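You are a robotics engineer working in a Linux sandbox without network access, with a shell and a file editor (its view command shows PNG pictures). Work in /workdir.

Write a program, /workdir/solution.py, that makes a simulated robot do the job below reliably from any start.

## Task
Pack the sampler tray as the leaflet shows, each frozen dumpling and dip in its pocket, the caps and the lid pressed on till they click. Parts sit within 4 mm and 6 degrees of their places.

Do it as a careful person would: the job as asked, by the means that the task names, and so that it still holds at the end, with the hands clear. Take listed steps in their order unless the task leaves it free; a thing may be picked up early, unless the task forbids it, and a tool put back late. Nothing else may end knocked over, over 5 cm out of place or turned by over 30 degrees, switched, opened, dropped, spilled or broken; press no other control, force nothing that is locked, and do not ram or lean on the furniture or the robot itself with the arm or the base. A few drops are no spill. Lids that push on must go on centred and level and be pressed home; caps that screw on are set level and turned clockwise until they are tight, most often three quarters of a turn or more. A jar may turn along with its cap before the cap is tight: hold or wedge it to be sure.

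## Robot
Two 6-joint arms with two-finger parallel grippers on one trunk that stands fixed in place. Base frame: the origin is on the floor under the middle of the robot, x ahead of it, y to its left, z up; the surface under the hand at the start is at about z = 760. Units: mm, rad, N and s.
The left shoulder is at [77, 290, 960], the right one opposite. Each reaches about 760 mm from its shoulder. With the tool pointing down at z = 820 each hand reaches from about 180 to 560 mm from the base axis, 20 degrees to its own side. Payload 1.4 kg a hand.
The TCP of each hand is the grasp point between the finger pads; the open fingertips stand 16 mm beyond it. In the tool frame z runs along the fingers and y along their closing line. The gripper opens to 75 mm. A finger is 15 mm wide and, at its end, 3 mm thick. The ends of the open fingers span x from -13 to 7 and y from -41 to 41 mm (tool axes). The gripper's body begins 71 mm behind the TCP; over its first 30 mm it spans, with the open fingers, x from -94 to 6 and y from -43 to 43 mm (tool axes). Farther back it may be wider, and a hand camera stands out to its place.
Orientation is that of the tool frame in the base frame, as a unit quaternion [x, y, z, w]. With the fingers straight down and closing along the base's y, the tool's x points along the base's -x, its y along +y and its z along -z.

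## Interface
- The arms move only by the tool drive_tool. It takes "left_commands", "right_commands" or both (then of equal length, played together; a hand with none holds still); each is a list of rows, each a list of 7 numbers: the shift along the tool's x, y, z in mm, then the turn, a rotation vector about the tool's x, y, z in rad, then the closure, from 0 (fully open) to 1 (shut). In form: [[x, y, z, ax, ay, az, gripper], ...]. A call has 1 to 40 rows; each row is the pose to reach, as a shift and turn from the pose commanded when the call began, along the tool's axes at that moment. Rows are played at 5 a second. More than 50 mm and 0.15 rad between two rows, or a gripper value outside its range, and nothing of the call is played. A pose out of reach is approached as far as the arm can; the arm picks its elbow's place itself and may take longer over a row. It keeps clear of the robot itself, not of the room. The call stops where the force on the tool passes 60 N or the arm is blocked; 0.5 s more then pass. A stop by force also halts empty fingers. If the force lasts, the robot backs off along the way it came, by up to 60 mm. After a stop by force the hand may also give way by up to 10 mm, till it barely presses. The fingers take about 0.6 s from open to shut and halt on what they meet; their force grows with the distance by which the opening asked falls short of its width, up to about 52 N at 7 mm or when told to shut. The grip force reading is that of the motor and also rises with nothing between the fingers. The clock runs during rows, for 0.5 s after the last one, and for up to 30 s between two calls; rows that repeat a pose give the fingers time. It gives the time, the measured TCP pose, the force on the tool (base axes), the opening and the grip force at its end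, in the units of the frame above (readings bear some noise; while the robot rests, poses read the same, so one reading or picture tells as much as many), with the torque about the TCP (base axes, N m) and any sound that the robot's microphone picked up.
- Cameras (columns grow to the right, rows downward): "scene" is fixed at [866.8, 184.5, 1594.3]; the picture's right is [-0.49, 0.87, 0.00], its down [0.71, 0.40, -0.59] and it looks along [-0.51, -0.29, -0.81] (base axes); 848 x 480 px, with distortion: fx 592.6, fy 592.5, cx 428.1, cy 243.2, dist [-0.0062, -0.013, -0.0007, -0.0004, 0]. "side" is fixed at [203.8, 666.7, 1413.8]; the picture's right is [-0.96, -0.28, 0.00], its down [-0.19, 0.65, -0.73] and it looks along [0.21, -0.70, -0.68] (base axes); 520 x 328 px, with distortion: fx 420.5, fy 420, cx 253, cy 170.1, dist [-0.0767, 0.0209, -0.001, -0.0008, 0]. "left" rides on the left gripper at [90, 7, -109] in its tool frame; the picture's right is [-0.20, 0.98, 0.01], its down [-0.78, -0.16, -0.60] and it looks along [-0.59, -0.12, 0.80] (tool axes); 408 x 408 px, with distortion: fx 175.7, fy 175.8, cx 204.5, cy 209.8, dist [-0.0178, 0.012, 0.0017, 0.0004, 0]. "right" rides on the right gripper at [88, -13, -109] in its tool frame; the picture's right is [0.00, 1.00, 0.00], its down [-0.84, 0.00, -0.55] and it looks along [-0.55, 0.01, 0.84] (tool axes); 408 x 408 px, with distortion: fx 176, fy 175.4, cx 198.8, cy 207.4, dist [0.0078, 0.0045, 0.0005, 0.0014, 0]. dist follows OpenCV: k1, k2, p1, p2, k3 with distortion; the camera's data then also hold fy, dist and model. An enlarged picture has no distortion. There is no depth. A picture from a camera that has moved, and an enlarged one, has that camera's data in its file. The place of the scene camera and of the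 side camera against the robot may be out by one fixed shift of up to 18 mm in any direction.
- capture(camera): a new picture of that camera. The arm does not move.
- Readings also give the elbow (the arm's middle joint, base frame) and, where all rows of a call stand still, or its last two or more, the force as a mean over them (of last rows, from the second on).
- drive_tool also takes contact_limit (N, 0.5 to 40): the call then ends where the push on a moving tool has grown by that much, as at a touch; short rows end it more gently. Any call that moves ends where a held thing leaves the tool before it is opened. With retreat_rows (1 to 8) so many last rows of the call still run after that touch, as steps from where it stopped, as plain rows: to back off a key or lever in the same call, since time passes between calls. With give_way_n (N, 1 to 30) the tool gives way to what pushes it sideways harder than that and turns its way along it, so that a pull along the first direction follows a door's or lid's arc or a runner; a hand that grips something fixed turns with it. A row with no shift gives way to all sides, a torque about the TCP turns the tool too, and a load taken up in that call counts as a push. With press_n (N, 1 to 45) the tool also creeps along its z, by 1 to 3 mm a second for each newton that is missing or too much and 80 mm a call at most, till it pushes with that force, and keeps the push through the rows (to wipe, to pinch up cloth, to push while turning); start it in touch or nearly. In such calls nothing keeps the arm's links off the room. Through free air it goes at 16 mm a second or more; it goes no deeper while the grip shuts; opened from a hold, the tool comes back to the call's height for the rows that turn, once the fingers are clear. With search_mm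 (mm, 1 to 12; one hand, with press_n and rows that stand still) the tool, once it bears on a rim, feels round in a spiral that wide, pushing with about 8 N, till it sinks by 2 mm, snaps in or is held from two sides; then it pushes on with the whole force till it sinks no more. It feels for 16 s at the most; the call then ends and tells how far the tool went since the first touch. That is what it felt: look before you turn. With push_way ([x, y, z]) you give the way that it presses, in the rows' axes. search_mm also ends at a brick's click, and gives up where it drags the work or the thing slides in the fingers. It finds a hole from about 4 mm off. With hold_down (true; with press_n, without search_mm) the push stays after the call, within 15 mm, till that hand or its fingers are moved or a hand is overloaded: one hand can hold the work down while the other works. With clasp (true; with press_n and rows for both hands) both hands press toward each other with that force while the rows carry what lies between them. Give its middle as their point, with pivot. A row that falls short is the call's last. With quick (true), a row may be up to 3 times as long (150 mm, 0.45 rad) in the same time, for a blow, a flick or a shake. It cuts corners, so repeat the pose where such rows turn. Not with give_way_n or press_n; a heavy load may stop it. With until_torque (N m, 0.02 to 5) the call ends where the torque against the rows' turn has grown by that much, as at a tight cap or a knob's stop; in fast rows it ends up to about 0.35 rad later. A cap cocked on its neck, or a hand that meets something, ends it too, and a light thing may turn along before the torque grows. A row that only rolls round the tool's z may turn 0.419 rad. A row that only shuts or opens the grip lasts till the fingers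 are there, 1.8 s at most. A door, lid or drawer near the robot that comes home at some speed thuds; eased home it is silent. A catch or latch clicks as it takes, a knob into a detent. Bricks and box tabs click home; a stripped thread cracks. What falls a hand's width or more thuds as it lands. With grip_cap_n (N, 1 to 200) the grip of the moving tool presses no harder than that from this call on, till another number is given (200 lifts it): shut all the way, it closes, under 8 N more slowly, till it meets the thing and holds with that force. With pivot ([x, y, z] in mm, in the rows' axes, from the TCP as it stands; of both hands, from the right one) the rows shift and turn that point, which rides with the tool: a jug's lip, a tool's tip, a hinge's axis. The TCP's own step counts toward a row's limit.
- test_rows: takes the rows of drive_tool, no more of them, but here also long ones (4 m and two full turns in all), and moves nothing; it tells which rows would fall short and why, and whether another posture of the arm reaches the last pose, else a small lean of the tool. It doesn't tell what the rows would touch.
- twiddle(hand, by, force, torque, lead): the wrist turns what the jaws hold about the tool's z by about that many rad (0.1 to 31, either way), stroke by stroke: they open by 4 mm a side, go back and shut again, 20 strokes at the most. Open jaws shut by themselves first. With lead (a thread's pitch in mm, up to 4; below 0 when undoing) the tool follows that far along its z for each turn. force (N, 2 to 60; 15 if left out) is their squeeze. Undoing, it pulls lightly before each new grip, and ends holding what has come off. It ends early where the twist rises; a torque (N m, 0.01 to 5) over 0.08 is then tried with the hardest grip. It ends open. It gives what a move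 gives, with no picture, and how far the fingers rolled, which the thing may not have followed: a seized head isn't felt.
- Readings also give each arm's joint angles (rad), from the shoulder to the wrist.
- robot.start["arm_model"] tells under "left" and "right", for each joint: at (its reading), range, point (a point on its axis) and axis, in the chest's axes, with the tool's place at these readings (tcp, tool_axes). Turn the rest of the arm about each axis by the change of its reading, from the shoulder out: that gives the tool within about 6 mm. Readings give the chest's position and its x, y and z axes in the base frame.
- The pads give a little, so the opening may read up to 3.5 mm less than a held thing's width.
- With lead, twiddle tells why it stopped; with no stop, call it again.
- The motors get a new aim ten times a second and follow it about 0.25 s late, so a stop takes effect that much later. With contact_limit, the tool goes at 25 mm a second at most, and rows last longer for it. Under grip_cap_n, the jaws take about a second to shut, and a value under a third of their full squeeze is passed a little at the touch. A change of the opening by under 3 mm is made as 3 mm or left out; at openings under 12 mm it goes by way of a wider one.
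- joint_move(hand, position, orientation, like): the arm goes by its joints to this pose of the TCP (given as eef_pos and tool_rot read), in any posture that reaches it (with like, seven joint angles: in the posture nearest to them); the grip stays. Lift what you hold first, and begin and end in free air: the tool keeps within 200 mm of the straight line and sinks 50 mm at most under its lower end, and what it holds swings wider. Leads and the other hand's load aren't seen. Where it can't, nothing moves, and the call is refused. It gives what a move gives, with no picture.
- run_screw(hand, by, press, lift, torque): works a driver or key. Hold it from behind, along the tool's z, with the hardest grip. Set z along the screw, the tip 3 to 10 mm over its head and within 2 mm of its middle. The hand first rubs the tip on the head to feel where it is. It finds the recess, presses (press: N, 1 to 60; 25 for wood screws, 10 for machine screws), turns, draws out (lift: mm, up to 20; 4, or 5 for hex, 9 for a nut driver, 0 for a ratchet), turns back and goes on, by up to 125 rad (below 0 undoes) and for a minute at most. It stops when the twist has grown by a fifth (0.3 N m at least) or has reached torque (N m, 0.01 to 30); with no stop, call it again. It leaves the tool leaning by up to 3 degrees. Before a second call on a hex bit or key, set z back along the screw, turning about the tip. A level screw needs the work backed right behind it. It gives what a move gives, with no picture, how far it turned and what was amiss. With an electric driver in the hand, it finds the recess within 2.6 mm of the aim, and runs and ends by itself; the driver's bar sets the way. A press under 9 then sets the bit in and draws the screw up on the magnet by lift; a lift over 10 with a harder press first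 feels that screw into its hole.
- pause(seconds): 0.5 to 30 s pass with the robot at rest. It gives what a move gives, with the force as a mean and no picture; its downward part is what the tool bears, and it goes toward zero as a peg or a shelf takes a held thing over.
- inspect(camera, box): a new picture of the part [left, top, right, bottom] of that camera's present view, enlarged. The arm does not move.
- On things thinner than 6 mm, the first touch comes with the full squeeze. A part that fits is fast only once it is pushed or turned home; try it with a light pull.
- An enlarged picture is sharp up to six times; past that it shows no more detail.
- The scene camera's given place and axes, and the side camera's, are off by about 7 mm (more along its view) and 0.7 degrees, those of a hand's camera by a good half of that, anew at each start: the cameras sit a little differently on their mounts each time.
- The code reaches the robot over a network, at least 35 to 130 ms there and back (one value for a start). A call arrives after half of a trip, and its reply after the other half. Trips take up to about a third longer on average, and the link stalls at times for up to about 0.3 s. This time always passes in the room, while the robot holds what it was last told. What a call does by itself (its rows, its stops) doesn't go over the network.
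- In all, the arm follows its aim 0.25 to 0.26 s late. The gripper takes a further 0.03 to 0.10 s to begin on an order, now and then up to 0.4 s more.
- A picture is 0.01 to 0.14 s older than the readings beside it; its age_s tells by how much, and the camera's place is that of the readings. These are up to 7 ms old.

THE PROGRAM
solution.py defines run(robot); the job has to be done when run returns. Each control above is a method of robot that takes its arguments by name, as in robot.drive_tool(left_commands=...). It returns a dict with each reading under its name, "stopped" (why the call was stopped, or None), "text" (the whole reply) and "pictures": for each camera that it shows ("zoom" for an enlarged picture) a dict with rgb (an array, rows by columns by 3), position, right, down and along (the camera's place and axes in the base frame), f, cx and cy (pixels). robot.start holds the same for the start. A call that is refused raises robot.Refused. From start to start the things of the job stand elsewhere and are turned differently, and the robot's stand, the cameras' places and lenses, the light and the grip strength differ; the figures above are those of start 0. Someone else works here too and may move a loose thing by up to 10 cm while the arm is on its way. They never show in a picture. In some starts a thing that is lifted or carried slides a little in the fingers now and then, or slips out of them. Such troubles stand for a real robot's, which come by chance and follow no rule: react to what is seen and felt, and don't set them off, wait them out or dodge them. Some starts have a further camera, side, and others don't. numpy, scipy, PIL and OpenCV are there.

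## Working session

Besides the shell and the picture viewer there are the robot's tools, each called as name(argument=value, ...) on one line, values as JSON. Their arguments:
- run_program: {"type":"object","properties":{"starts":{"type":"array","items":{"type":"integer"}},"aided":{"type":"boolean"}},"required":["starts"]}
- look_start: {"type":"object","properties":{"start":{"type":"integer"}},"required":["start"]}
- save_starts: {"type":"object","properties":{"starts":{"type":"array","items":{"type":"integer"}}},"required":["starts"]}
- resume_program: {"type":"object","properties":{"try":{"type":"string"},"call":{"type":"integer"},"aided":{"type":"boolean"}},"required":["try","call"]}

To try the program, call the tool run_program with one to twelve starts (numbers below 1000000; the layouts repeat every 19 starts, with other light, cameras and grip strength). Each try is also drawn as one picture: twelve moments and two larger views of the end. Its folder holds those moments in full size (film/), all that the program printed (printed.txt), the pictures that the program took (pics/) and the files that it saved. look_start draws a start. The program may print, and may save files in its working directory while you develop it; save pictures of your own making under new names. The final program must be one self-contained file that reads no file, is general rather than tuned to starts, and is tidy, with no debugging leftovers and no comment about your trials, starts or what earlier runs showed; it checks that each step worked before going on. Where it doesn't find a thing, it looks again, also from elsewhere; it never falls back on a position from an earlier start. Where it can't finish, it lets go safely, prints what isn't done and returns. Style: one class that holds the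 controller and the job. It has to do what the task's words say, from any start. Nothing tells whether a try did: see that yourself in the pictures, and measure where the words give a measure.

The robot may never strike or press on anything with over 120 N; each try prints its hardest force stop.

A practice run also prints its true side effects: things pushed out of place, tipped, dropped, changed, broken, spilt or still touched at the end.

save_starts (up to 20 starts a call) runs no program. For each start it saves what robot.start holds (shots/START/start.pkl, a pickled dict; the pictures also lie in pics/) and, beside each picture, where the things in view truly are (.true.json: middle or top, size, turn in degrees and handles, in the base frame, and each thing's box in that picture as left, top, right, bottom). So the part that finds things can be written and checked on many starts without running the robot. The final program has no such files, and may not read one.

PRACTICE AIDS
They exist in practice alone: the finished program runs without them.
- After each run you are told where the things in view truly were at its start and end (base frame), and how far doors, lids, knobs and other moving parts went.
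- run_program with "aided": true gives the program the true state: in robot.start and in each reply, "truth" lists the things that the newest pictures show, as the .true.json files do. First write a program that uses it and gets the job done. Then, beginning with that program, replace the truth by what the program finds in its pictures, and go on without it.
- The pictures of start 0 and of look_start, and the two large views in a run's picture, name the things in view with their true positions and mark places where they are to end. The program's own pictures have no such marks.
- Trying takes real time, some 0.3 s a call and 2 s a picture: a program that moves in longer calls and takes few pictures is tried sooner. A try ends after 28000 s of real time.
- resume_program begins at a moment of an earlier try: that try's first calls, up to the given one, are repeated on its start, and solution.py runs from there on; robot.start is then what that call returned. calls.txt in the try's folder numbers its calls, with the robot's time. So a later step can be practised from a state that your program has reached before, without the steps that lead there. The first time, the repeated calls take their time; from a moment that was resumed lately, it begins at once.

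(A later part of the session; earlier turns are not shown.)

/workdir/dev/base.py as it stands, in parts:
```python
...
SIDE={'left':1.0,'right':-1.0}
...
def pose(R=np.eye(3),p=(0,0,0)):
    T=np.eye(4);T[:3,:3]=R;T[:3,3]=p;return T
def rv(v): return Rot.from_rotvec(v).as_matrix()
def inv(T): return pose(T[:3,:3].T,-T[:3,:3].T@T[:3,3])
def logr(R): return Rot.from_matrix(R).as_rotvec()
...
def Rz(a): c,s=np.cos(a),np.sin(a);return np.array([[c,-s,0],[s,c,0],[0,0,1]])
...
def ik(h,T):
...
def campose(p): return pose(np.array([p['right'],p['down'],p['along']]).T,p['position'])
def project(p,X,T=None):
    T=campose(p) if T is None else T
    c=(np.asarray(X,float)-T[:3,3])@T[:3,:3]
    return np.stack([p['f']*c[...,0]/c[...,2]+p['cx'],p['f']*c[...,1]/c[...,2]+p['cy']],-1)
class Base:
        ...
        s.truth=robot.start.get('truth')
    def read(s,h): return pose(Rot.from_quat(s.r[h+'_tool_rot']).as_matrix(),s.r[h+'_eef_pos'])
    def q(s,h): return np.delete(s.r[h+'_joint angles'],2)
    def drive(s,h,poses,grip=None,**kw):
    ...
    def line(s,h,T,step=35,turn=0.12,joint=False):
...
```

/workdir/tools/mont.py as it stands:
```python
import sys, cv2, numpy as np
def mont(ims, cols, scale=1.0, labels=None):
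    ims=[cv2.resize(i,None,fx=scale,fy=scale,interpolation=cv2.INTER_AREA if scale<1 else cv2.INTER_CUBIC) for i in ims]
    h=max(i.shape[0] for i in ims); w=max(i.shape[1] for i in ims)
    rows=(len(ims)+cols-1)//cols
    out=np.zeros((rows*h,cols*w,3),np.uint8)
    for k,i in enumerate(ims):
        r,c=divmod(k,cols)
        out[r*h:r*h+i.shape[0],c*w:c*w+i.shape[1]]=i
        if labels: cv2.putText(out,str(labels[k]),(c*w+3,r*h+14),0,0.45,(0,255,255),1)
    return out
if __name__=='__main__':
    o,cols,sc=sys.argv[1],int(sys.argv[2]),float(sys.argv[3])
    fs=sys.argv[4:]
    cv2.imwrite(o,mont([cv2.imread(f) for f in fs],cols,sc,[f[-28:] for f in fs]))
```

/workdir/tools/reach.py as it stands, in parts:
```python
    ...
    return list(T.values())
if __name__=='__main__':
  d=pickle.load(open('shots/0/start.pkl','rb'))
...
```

```bash
cd /workdir && ls runs/003_start0 && cd runs/003_start0/pics && python3 /workdir/tools/mont.py /workdir/view/a.png 4 1 003_zoom.png 004_zoom.png 010_zoom.png 015_zoom.png 023_zoom.png 026_zoom.png 030_zoom.png 040_zoom.png 043_zoom.png 045_zoom.png 047_zoom.png 049_zoom.png; python3 /workdir/tools/mont.py /workdir/view/b.png 2 1 001_zoom.png 002_zoom.png 044_zoom.png 046_zoom.png
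```

```text
calls.txt
film
film.png
log.pkl
pics
printed.txt
solution.py[ WARN:0@0.006] global loadsave.cpp:275 findDecoder imread_('003_zoom.png'): can't open/read file: check file path/integrity
[ WARN:0@0.022] global loadsave.cpp:275 findDecoder imread_('015_zoom.png'): can't open/read file: check file path/integrity
[ WARN:0@0.022] global loadsave.cpp:275 findDecoder imread_('023_zoom.png'): can't open/read file: check file path/integrity
[ WARN:0@0.026] global loadsave.cpp:275 findDecoder imread_('030_zoom.png'): can't open/read file: check file path/integrity
[ WARN:0@0.030] global loadsave.cpp:275 findDecoder imread_('043_zoom.png'): can't open/read file: check file path/integrity
Traceback (most recent call last):
  File "/workdir/tools/mont.py", line 15, in <module>
    cv2.imwrite(o,mont([cv2.imread(f) for f in fs],cols,sc,[f[-28:] for f in fs]))
                  ~~~~^^^^^^^^^^^^^^^^^^^^^^^^^^^^^^^^^^^^^^^^^^^^^^^^^^^^^^^^^^^
  File "/workdir/tools/mont.py", line 3, in mont
    ims=[cv2.resize(i,None,fx=scale,fy=scale,interpolation=cv2.INTER_AREA if scale<1 else cv2.INTER_CUBIC) for i in ims]
         ~~~~~~~~~~^^^^^^^^^^^^^^^^^^^^^^^^^^^^^^^^^^^^^^^^^^^^^^^^^^^^^^^^^^^^^^^^^^^^^^^^^^^^^^^^^^^^^^^
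cv2.error: OpenCV(4.12.0) /io/opencv/modules/imgproc/src/resize.cpp:4208: error: (-215:Assertion failed) !ssize.empty() in function 'resize'

[ WARN:0@0.005] global loadsave.cpp:275 findDecoder imread_('001_zoom.png'): can't open/read file: check file path/integrity
[ WARN:0@0.005] global loadsave.cpp:275 findDecoder imread_('002_zoom.png'): can't open/read file: check file path/integrity
[ WARN:0@0.005] global loadsave.cpp:275 findDecoder imread_('044_zoom.png'): can't open/read file: check file path/integrity
[ WARN:0@0.005] global loadsave.cpp:275 findDecoder imread_('046_zoom.png'): can't open/read file: check file path/integrity
Traceback (most recent call last):
  File "/workdir/tools/mont.py", line 15, in <module>
    cv2.imwrite(o,mont([cv2.imread(f) for f in fs],cols,sc,[f[-28:] for f in fs]))
                  ~~~~^^^^^^^^^^^^^^^^^^^^^^^^^^^^^^^^^^^^^^^^^^^^^^^^^^^^^^^^^^^
  File "/workdir/tools/mont.py", line 3, in mont
    ims=[cv2.resize(i,None,fx=scale,fy=scale,interpolation=cv2.INTER_AREA if scale<1 else cv2.INTER_CUBIC) for i in ims]
         ~~~~~~~~~~^^^^^^^^^^^^^^^^^^^^^^^^^^^^^^^^^^^^^^^^^^^^^^^^^^^^^^^^^^^^^^^^^^^^^^^^^^^^^^^^^^^^^^^
cv2.error: OpenCV(4.12.0) /io/opencv/modules/imgproc/src/resize.cpp:4208: error: (-215:Assertion failed) !ssize.empty() in function 'resize'
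```

View /workdir/view/a.png

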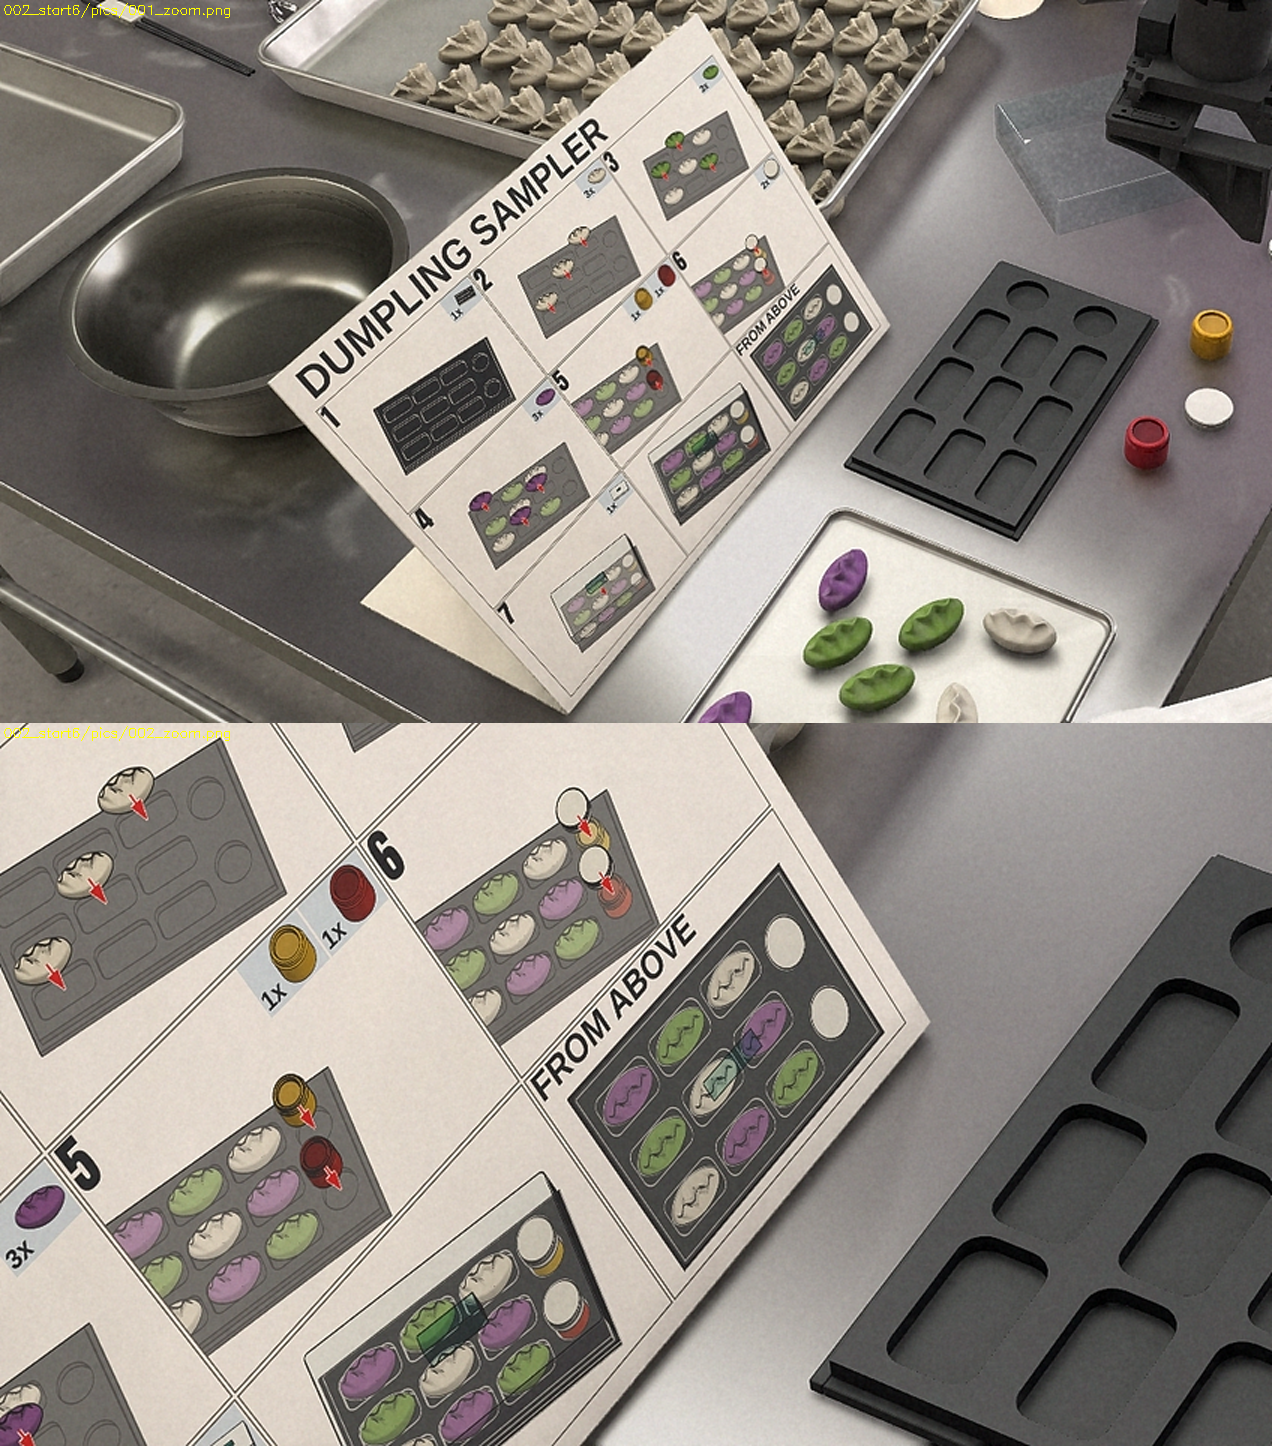

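View /workdir/view/b.png

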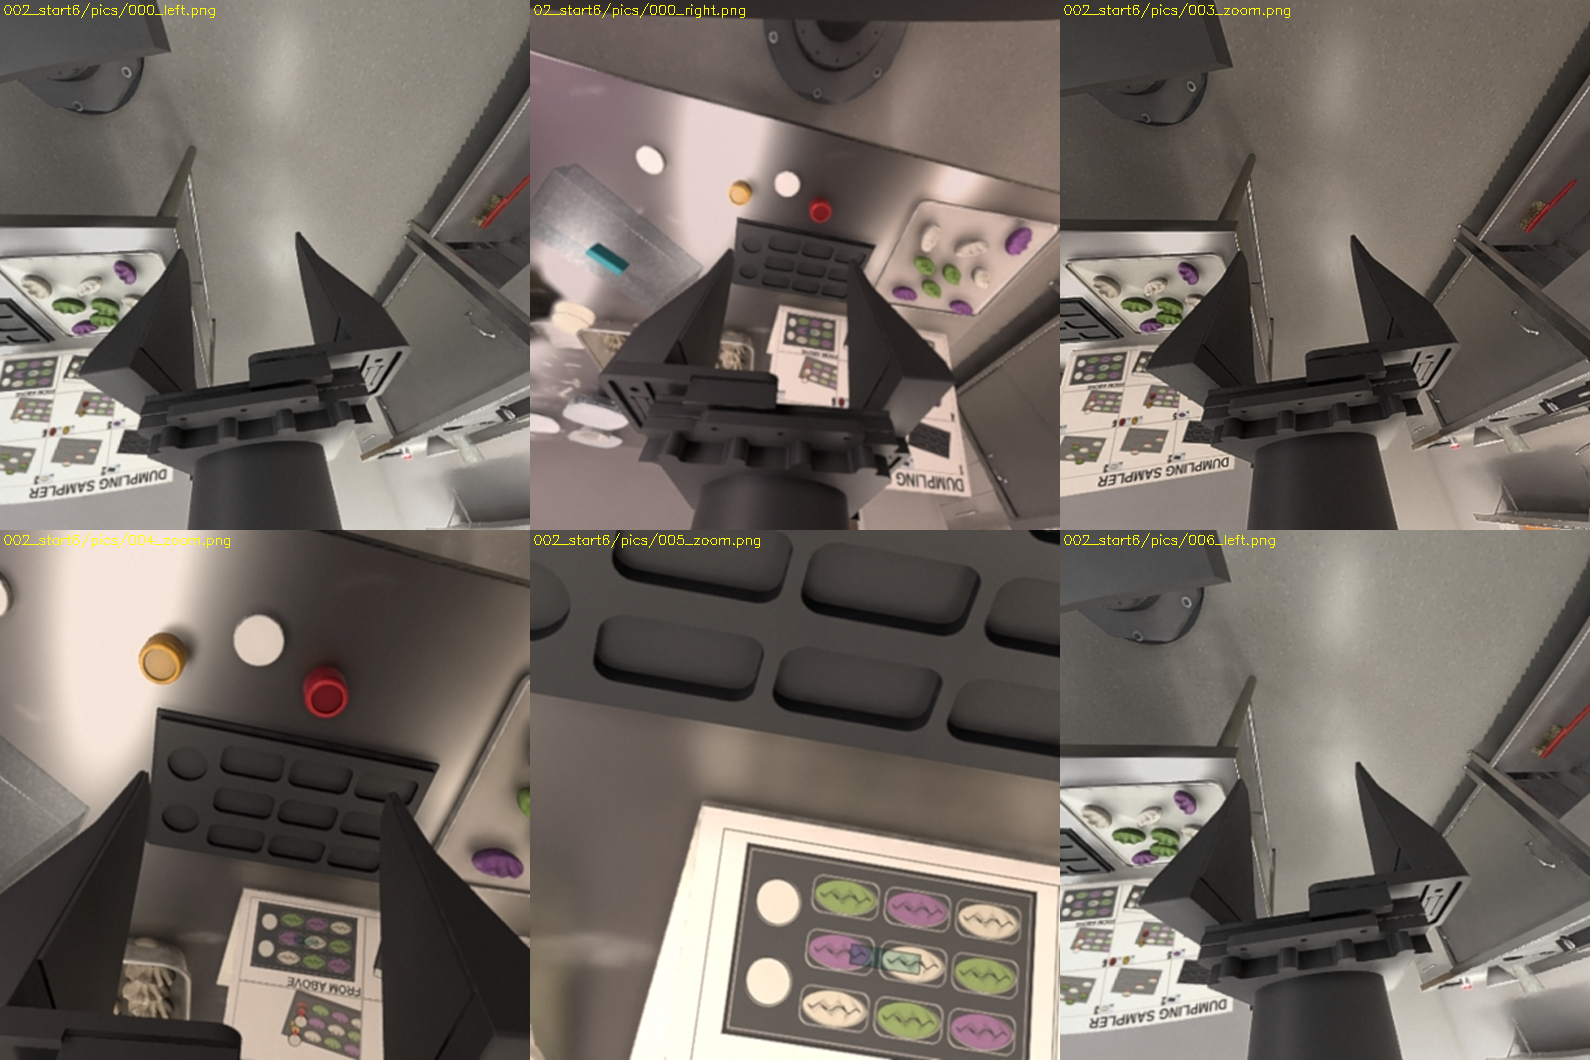

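```bash
cd /workdir && rm view/*.png; cat > tools/lg.py <<'E'
import sys,pickle,glob;sys.path[:0]=['/workdir/dev','/workdir/tools']
from base import *
from mont import mont
np.set_printoptions(precision=2,suppress=True,linewidth=170)
def load(run):
    return pickle.load(open(glob.glob(f'/workdir/runs/{run}')[0]+'/log.pkl','rb'))
def pics(L,tag=None,c=None): return [e for e in L['log'] if e['kind']=='pic' and tag in(None,e['tag']) and c in(None,e['c'])]
def bgr(e): return np.ascontiguousarray(e['pic']['rgb'][...,::-1])
def show(ims,cols,name='a',scale=1,labels=None): cv2.imwrite(f'/workdir/view/{name}.png',mont(ims,cols,scale,labels))
E
python3 - <<'E'
import sys;sys.path.insert(0,'tools')
from lg import *
P=pics(load('003_start0'))
I=[2,3,9,14,22,25,29,39,42,44,46,48]
show([bgr(P[i]) for i in I],4,'a',1,I)
show([bgr(P[i]) for i in (0,1,43,45)],2,'b')
E
```

```text
(no output)
```

View /workdir/view/a.png

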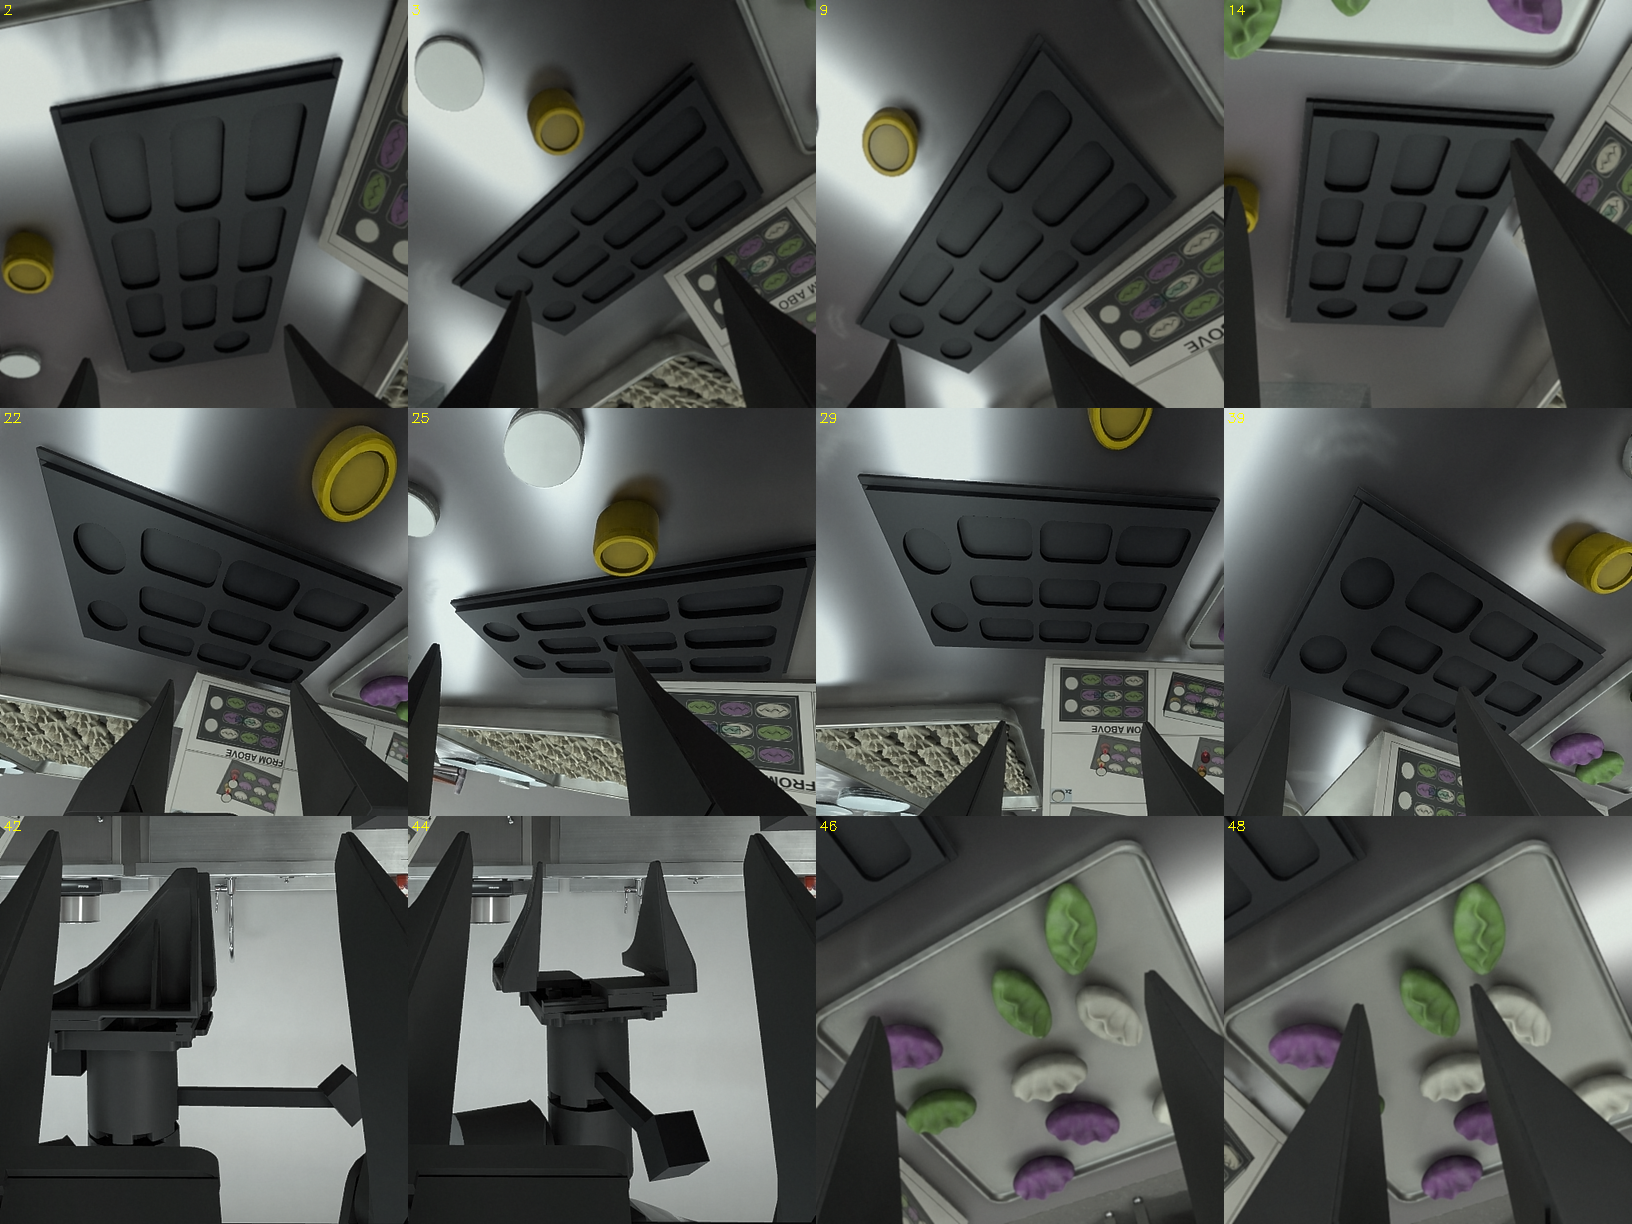

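View /workdir/view/b.png

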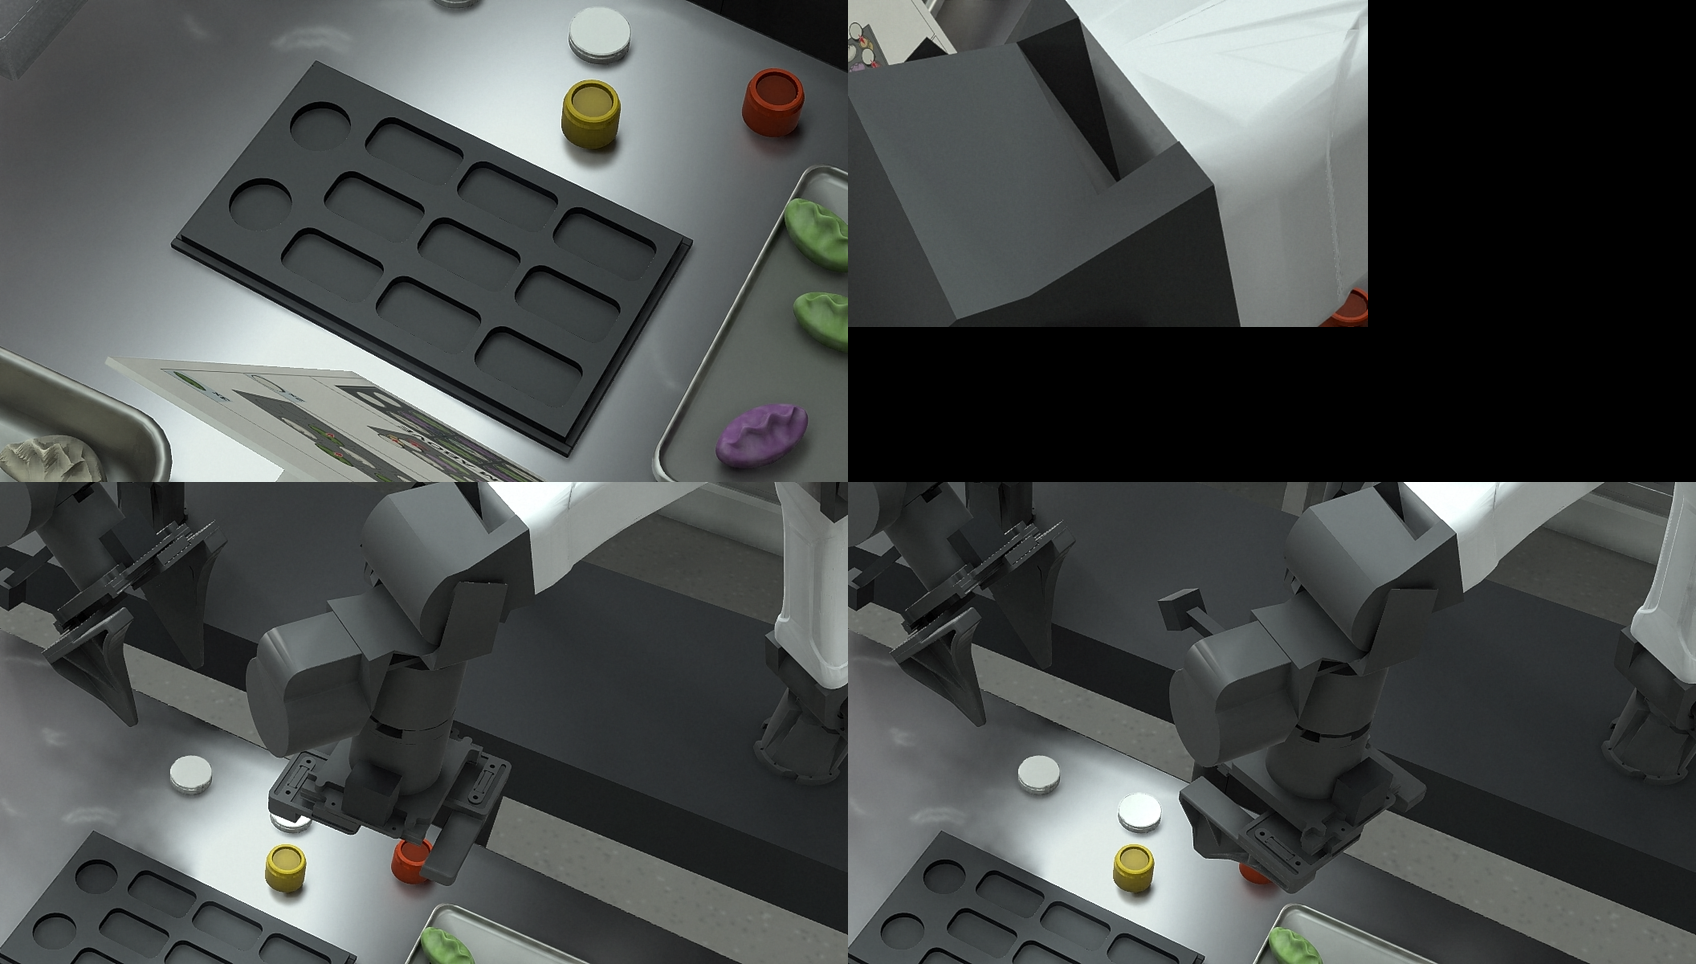

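```bash
cd /workdir && python3 - <<'E'
import sys;sys.path.insert(0,'tools')
from lg import *
P=pics(load('003_start0'))
p=P[0]['pic'];T=pose(Rz(np.radians(-91)),(424,-68,772))
u,v=np.meshgrid(np.arange(-150,150,.2),np.arange(100,-100,-.2))
X=np.stack([u,v,0*u],-1)@T[:3,:3].T+T[:3,3]
m=project(p,X).astype(np.float32)
im=cv2.remap(bgr(P[0]),m[...,0],m[...,1],cv2.INTER_CUBIC)
im=np.clip(im*2.5,0,255).astype(np.uint8)
for x in range(0,1500,50): cv2.line(im,(x,0),(x,12),(0,0,255));cv2.putText(im,str(x//5-150),(x-10,25),0,.35,(0,0,255))
for y in range(0,1000,50): cv2.line(im,(0,y),(12,y),(0,0,255));cv2.putText(im,str(100-y//5),(14,y+4),0,.35,(0,0,255))
cv2.imwrite('view/a.png',im)
E
```

```text
(no output)
```

View /workdir/view/a.png

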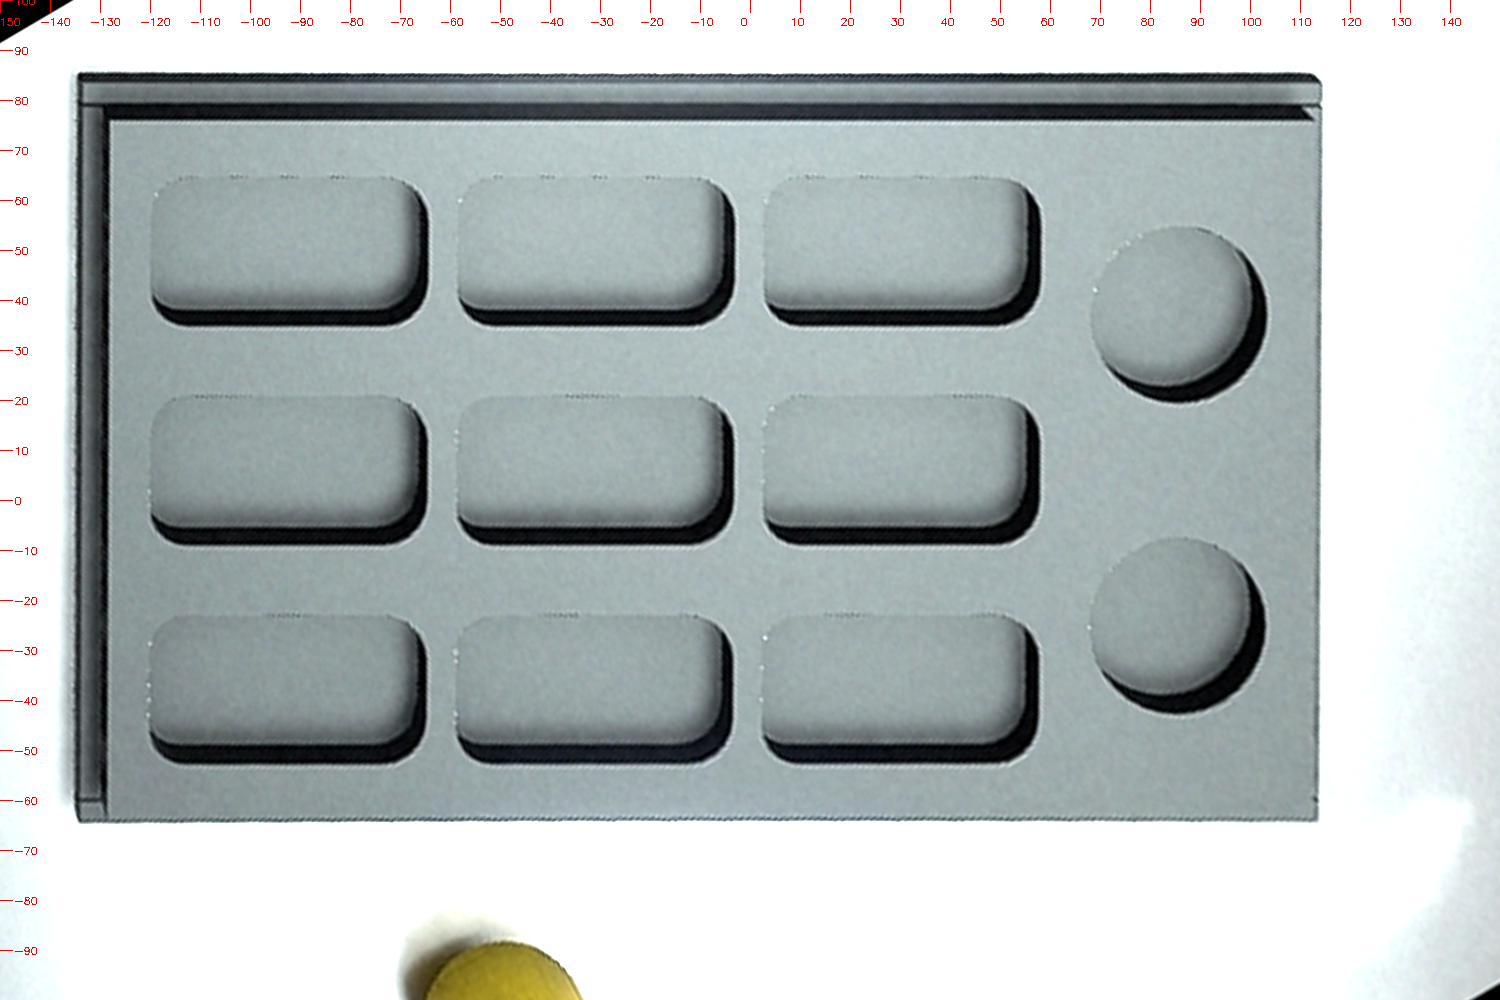

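```bash
cd /workdir && cat > tools/trayfit.py <<'E'
from lg import *
from scipy.optimize import least_squares
G0=dict(L=120.5,W=70,pl=27.7,pw=15,pr=8,x0=-84.7,dx=61.3,dy=43.7,rx=93.1,ry=31,rr=17.6,depth=6.5,ledge=7,OL=125.5,OW=75,H=12)
def rrect(a,b,r,step):
    P=[];N=[]
    for k,(sx,sy) in enumerate([(1,1),(-1,1),(-1,-1),(1,-1)]):
        if r>0:
            for t in (np.arange(step[2])+.5)/step[2]*np.pi/2+k*np.pi/2:
                n=np.array([np.cos(t),np.sin(t)]);P.append(np.array([sx*(a-r),sy*(b-r)])+r*n);N.append(n)
    for s in(1,-1):
        for t in (np.arange(step[0])+.5)/max(step[0],1)*2-1: P.append([t*(a-r),s*b]);N.append([0,s])
        for t in (np.arange(step[1])+.5)/max(step[1],1)*2-1: P.append([s*a,t*(b-r)]);N.append([s,0])
    return np.array(P,float),np.array(N,float)
def model(g):
    X=[];N=[];K=[]
    def add(P,n,z,k): X.append(np.c_[P,np.full(len(P),z)]);N.append(np.c_[n,np.zeros(len(P))]);K.append(np.full(len(P),k))
    P,n=rrect(g['pl'],g['pw'],g['pr'],(6,3,2))
    for i in range(3):
        for j in(-1,0,1):
            c=[g['x0']+i*g['dx'],j*g['dy']];add(P+c,-n,0,0);add(P+c,-n,-g['depth'],1)
    P,n=rrect(g['rr'],g['rr'],g['rr'],(0,0,6))
    for j in(-1,1): c=[g['rx'],j*g['ry']];add(P+c,-n,0,0);add(P+c,-n,-g['depth'],1)
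    P,n=rrect(g['L'],g['W'],0,(30,18,0));add(P,n,0,0);add(P,n,-g['ledge'],1);add(P,n,0,2)
    P,n=rrect(g['OL'],g['OW'],0,(30,18,0));add(P,n,-g['ledge'],0);add(P,n,-g['H'],3)
    return np.vstack(X),np.vstack(N),np.concatenate(K)
def visible(M,p,T):
    X,N,K=M;d=T[:3,3]-X;s=(d*N).sum(1)/d[:,2]
    v=np.where(K==2,s<-.8,s>.12)
    uv=project(p,X,T);t=project(p,X+np.cross([0,0,1],N),T)-uv;n=np.c_[-t[:,1],t[:,0]];n/=np.linalg.norm(n,axis=1)[:,None]
    n*=np.sign(((project(p,X+N,T)-uv)*n).sum(1))[:,None]*np.where(K==0,-1,1)[:,None]
    band=np.abs(((project(p,X+[0,0,6],T)-uv)*n).sum(1))
    H,W=p['rgb'].shape[:2]
    v&=(uv.min(1)>3)&(uv[:,0]<W-4)&(uv[:,1]<H-4)&(band>2)&((X-T[:3,3])@T[:3,2]>20)
    return v,uv,n
def gray(p,s=.8): return cv2.GaussianBlur(p['rgb'].astype(np.float32).mean(2),(0,0),s)
def samp(I,uv): 
    u=uv.astype(np.float32);sh=u.shape[:-1];u=u.reshape(sh[0],-1,2)
    return cv2.remap(I,u[...,0],u[...,1],cv2.INTER_LINEAR,borderMode=cv2.BORDER_REPLICATE).reshape(sh+I.shape[2:])
def coarse(M,p,T):
    v,uv,n=visible(M,p,T);v&=M[2]<2;X=M[0][v];n=n[v]
    I=np.log(gray(p,1.5)+8);gx=cv2.Sobel(I,-1,1,0)/8;gy=cv2.Sobel(I,-1,0,1)/8;m=np.hypot(gx,gy)+.03;Gm=np.dstack([gx/m,gy/m])
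    best=(-9,)
    D=np.array([[i,j,0] for i in np.arange(-45,46,2) for j in np.arange(-45,46,2)])
    for a in np.radians(np.arange(-6,6.1,2)):
      for k in(.94,1,1.06):
        Y=X@Rz(a).T*k
        s=(samp(Gm,project(p,Y[None]+D[:,None],T))*n).sum(2).mean(1);i=s.argmax()
        if s[i]>best[0]: best=(s[i],project(p,Y+D[i],T))
    f=lambda x:T@pose(rv(x[:3]),x[3:])
    r=least_squares(lambda x:np.r_[(project(p,X,f(x))-best[1]).ravel()/30,x[:3]/.07,x[3:]/10],np.zeros(6))
    return f(r.x),best[0]
def edges(M,p,T,reach):
    v,uv,n=visible(M,p,T);uv=uv[v];n=n[v];I=gray(p,.7)
    s=np.arange(-reach-1,reach+1.01,.5);t=np.c_[-n[:,1],n[:,0]]
    pr=sum(samp(I,uv[:,None]+s[None,:,None]*n[:,None]+k*t[:,None]) for k in(-1.5,0,1.5))/3
    d=pr[:,2:]-pr[:,:-2];s=s[1:-1];rel=d/(pr[:,1:-1]+8)
    pk=(d[:,1:-1]>=d[:,2:])&(d[:,1:-1]>d[:,:-2]);sc=np.minimum(rel[:,1:-1],.25)*pk*np.exp(-.5*(s[1:-1]/reach)**2)
    i=sc.argmax(1)+1;a=np.arange(len(i));l,c,r=d[a,i-1],d[a,i],d[a,i+1]
    o=s[i]+.25*np.clip((r-l)/np.maximum(2*c-l-r,1e-6),-1,1);w=np.clip(sc.max(1)/.08,0,1)**2
    return np.flatnonzero(v),uv+o[:,None]*n,n,w
def fine(M,p,T):
    for reach in(9,6,4,3,2,2):
        i,uv,n,w=edges(M,p,T,reach);f=lambda x:T@pose(rv(x[:3]),x[3:])
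        r=least_squares(lambda x:np.r_[((project(p,M[0][i],f(x))-uv)*n).sum(1)*w,x[:3],x[3:]/100],np.zeros(6),loss='cauchy',f_scale=reach/5,x_scale=[.01]*3+[2]*3)
        T=f(r.x)
    e=((project(p,M[0][i],T)-uv)*n).sum(1)
    return T,((np.abs(e)<1)&(w>.3)).mean(),(i,uv,n,w)
if __name__=='__main__':
  for run in sys.argv[1:]:
    L=load(run);tr=[t for t in L['start']['truth'] if 'black' in t['name']][0]
    k=tr['size'][0]/251;g={a:b*k for a,b in G0.items()}
    W=pose(Rz(np.radians(tr['yaw'])),np.array(tr['centre'])+[0,0,6*k])
    P=[e for e in pics(L,'tray') if e['c'] in SIDE];M=model(g)
    for e in P:
        e['T'],s=coarse(M,e['pic'],inv(W)@campose(e['pic']));e['T'],e['in'],e['obs']=fine(M,e['pic'],e['T'])
    print([round(float(e['in']),2) for e in P])
    P=[e for e in P if e['in']>.5];keys=[a for a in g if a!='OL']
    for it in range(3):
        def res(e,x,X): i,uv,n,w=e['obs'];return ((project(e['pic'],X[i],e['T']@pose(rv(x[:3]),x[3:]))-uv)*n).sum(1)*w
        X=model(g)[0];dX=[model({**g,a:g[a]+.01})[0] for a in keys];A=0;b=0
        for e in P:
            r=res(e,np.zeros(6),X);w=1/np.sqrt(1+(r/.4)**2)
            J=np.array([(res(e,d*1e-5,X)-r)/1e-5*w for d in np.eye(6)]).T;Jg=np.array([(res(e,np.zeros(6),d)-r)/.01*w for d in dX]).T
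            Jg-=J@np.linalg.lstsq(J,Jg,rcond=None)[0];A=A+Jg.T@Jg;b=b+Jg.T@(r*w)
        for a,d in zip(keys,np.linalg.solve(A,b)): g[a]-=d
        M=model(g)
        for e in P: e['T'],e['in'],e['obs']=fine(M,e['pic'],e['T'])
    print({a:round(float(b/k),2) for a,b in g.items()});print([round(float(e['in']),2) for e in P])
    out=[]
    for e in P:
        h=e['c'];R=pose(Rot.from_quat(e['r'][h+'_tool_rot']).as_matrix(),e['r'][h+'_eef_pos']);C=campose(e['pic']);Tt=W@e['T']
        out.append(dict(h=h,q=np.delete(e['r'][h+'_joint angles'],2),tool=R,cam=C,true=Tt))
    pickle.dump(out,open(f'/workdir/runs/{run}/fit.pkl','wb'))
E
time python3 tools/trayfit.py 003_start0 003_start17; python3 - <<'E'
import sys;sys.path.insert(0,'tools')
from lg import *
for e in pickle.load(open('runs/003_start0/fit.pkl','rb'))[::2]:
    T=e['true']@inv(e['cam'])@e['tool'];h=e['h']
    print(h[0],e['q'],T[:3,3]-e['tool'][:3,3],np.degrees(logr(T[:3,:3]@e['tool'][:3,:3].T)),np.degrees(ik(h,T)-ik(h,e['tool'])))
E
```

```text
[0.82, 0.9, 0.87, 0.87, 0.9, 0.81, 0.77, 0.97, 0.74, 0.89, 0.9, 0.87, 0.9, 0.71, 0.85, 0.85, 0.86, 0.86, 0.86, 0.87, 0.87, 0.9, 0.93, 0.83, 0.78, 0.99, 0.84, 0.86, 0.89, 0.87, 0.97, 0.92, 0.84, 0.87, 0.8, 0.76, 0.9, 0.84, 0.9, 0.92]
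{'L': 121.03, 'W': 70.23, 'pl': 27.61, 'pw': 14.8, 'pr': 8.79, 'x0': -85.0, 'dx': 61.43, 'dy': 43.87, 'rx': 93.48, 'ry': 31.17, 'rr': 17.48, 'depth': 6.33, 'ledge': 7.22, 'OL': 125.5, 'OW': 74.76, 'H': 11.28}
[0.98, 0.97, 0.94, 0.97, 0.96, 0.97, 0.85, 0.98, 0.79, 0.97, 0.89, 0.96, 0.96, 0.78, 0.88, 0.9, 0.94, 0.96, 0.94, 0.94, 0.96, 0.9, 0.96, 0.9, 0.81, 1.0, 0.88, 0.99, 0.9, 0.96, 1.0, 0.97, 0.87, 0.89, 0.82, 0.8, 0.92, 0.87, 0.9, 0.96]
[0.86, 0.94, 0.82, 1.0, 0.94, 0.93, 0.9, 0.82, 1.0, 0.86, 0.58, 0.96, 0.9, 0.76, 0.86, 0.9, 0.94, 0.87, 0.89, 0.95, 0.84, 0.84, 0.78, 0.79, 0.9, 0.91, 0.8, 0.91, 0.32, 0.72, 0.83, 0.84, 0.47, 0.78, 0.88, 0.86, 0.96, 0.95, 0.88, 0.91]
{'L': 121.13, 'W': 70.35, 'pl': 27.78, 'pw': 14.88, 'pr': 8.92, 'x0': -85.12, 'dx': 61.51, 'dy': 43.95, 'rx': 93.65, 'ry': 31.25, 'rr': 17.61, 'depth': 6.59, 'ledge': 7.44, 'OL': 125.5, 'OW': 74.83, 'H': 11.75}
[0.98, 0.97, 0.91, 1.0, 0.99, 0.98, 0.99, 0.84, 1.0, 0.87, 0.57, 0.96, 0.98, 0.82, 0.93, 0.96, 0.99, 0.93, 0.96, 0.99, 0.86, 0.86, 0.8, 0.81, 0.9, 0.97, 0.82, 0.93, 0.75, 0.84, 0.84, 0.8, 0.88, 0.95, 0.99, 0.99, 0.92, 0.92]
l [ 0.65  0.51  1.43  0.94  1.3  -0.84] [-0.93  1.93  1.69] [ 1.15 -1.79  0.86] [ 0.72 -1.29  1.6  -1.27  2.34  1.03]
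l [ 0.93  0.08  2.07  0.67  1.66 -0.2 ] [-2.55 -0.27  2.05] [ 0.33 -2.11  0.78] [ 1.53 -1.06  0.99 -0.74  2.55  1.58]
l [1.08 0.74 1.02 1.29 1.98 1.57] [-2.55 -6.    0.88] [-0.01 -2.2   0.5 ] [ 1.37  0.32 -0.44 -0.14  2.13  1.83]
l [ 0.28  0.43  1.53  1.2   1.18 -1.32] [0.75 3.19 1.34] [ 1.76 -1.67  0.27] [ 0.47 -1.28  1.29 -1.41  2.15  0.81]
l [0.75 0.04 2.14 0.65 1.63 0.28] [-3.17 -1.7   1.8 ] [ 0.57 -1.85  0.63] [ 1.74 -1.15  0.88 -0.53  2.35  1.72]
l [ 0.78  0.96  0.79  1.22  1.58 -0.57] [-2.08  0.22  2.37] [ 0.71 -1.87  0.58] [ 0.77 -1.85  3.1  -2.03  2.04  1.02]
l [ 0.44  0.27  1.71  1.06  1.37 -0.85] [-1.3   1.55  2.74] [ 1.49 -1.7   0.41] [ 0.88 -1.36  1.12 -0.84  2.21  1.07]
l [ 0.32 -0.1   2.09  0.96  1.3  -0.84] [-1.15  2.77  2.06] [ 1.44 -1.52  0.56] [ 0.75 -1.54  0.89 -0.57  2.07  0.96]
l [1.04 0.39 1.62 0.85 1.85 0.68] [-3.56 -2.71  1.32] [ 0.02 -2.06  0.68] [ 1.48 -0.61  0.82 -0.74  2.34  1.63]
l [ 0.28  0.39  1.61  0.89  1.15 -0.59] [-3.18  1.    0.71] [ 1.63 -1.14  0.52] [ 0.82 -1.54  1.74 -1.18  2.16  0.89]
r [0.68 0.5  1.65 0.66 1.77 0.38] [ 4.74 -4.   -7.95] [-2.29  0.15  1.03] [-0.18  2.01 -1.25  0.43  1.22 -1.72]
r [ 0.54  0.29  1.84  0.74  1.43 -0.35] [ 2.14 -1.61 -8.57] [-1.74  0.07  0.89] [ 0.3   1.65 -0.28 -0.29  1.26 -0.95]
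r [ 0.28  0.04  1.94  1.05  1.43 -0.16] [ 1.06  1.07 -7.28] [-1.25  0.38  1.23] [ 0.9   1.33  0.28 -0.83  1.06 -0.43]
r [0.67 0.12 1.99 0.82 1.65 0.42] [ 4.09 -3.87 -8.65] [-2.11  0.12  1.09] [-0.13  1.97 -0.27 -0.42  1.31 -1.52]
r [ 0.23  0.26  1.96  0.6   1.2  -0.44] [ 0.68  3.55 -7.49] [-1.17  0.23  0.93] [ 1.04  1.44 -0.31 -0.54  1.06 -0.24]
r [0.64 0.15 1.75 1.06 1.87 0.48] [ 4.32 -4.03 -7.76] [-2.09  0.44  1.07] [-0.25  1.62  0.06 -0.58  1.17 -1.62]
r [0.53 0.12 1.97 0.93 1.67 0.43] [ 3.03 -2.54 -7.32] [-1.84  0.18  1.34] [ 0.23  1.69 -0.14 -0.6   1.37 -1.28]
r [ 0.21  0.12  2.03  0.78  1.19 -1.29] [-0.64  2.1  -7.4 ] [-0.74  0.36  0.78] [ 0.71  1.02  0.47 -0.89  0.62 -0.21]
r [ 0.07  0.18  1.78  1.04  1.25 -0.79] [ 0.61  3.26 -6.38] [-0.4   0.23  0.94] [ 0.78  0.72  0.56 -0.96  0.37 -0.21]
r [ 0.34 -0.31  2.28  0.8   1.34 -0.84] [ 0.68  1.9  -8.24] [-1.33  0.16  0.91] [ 1.19  1.25  0.87 -1.47  1.22 -0.19]
real	0m56.143s
user	0m53.886s
sys	0m5.293s
```

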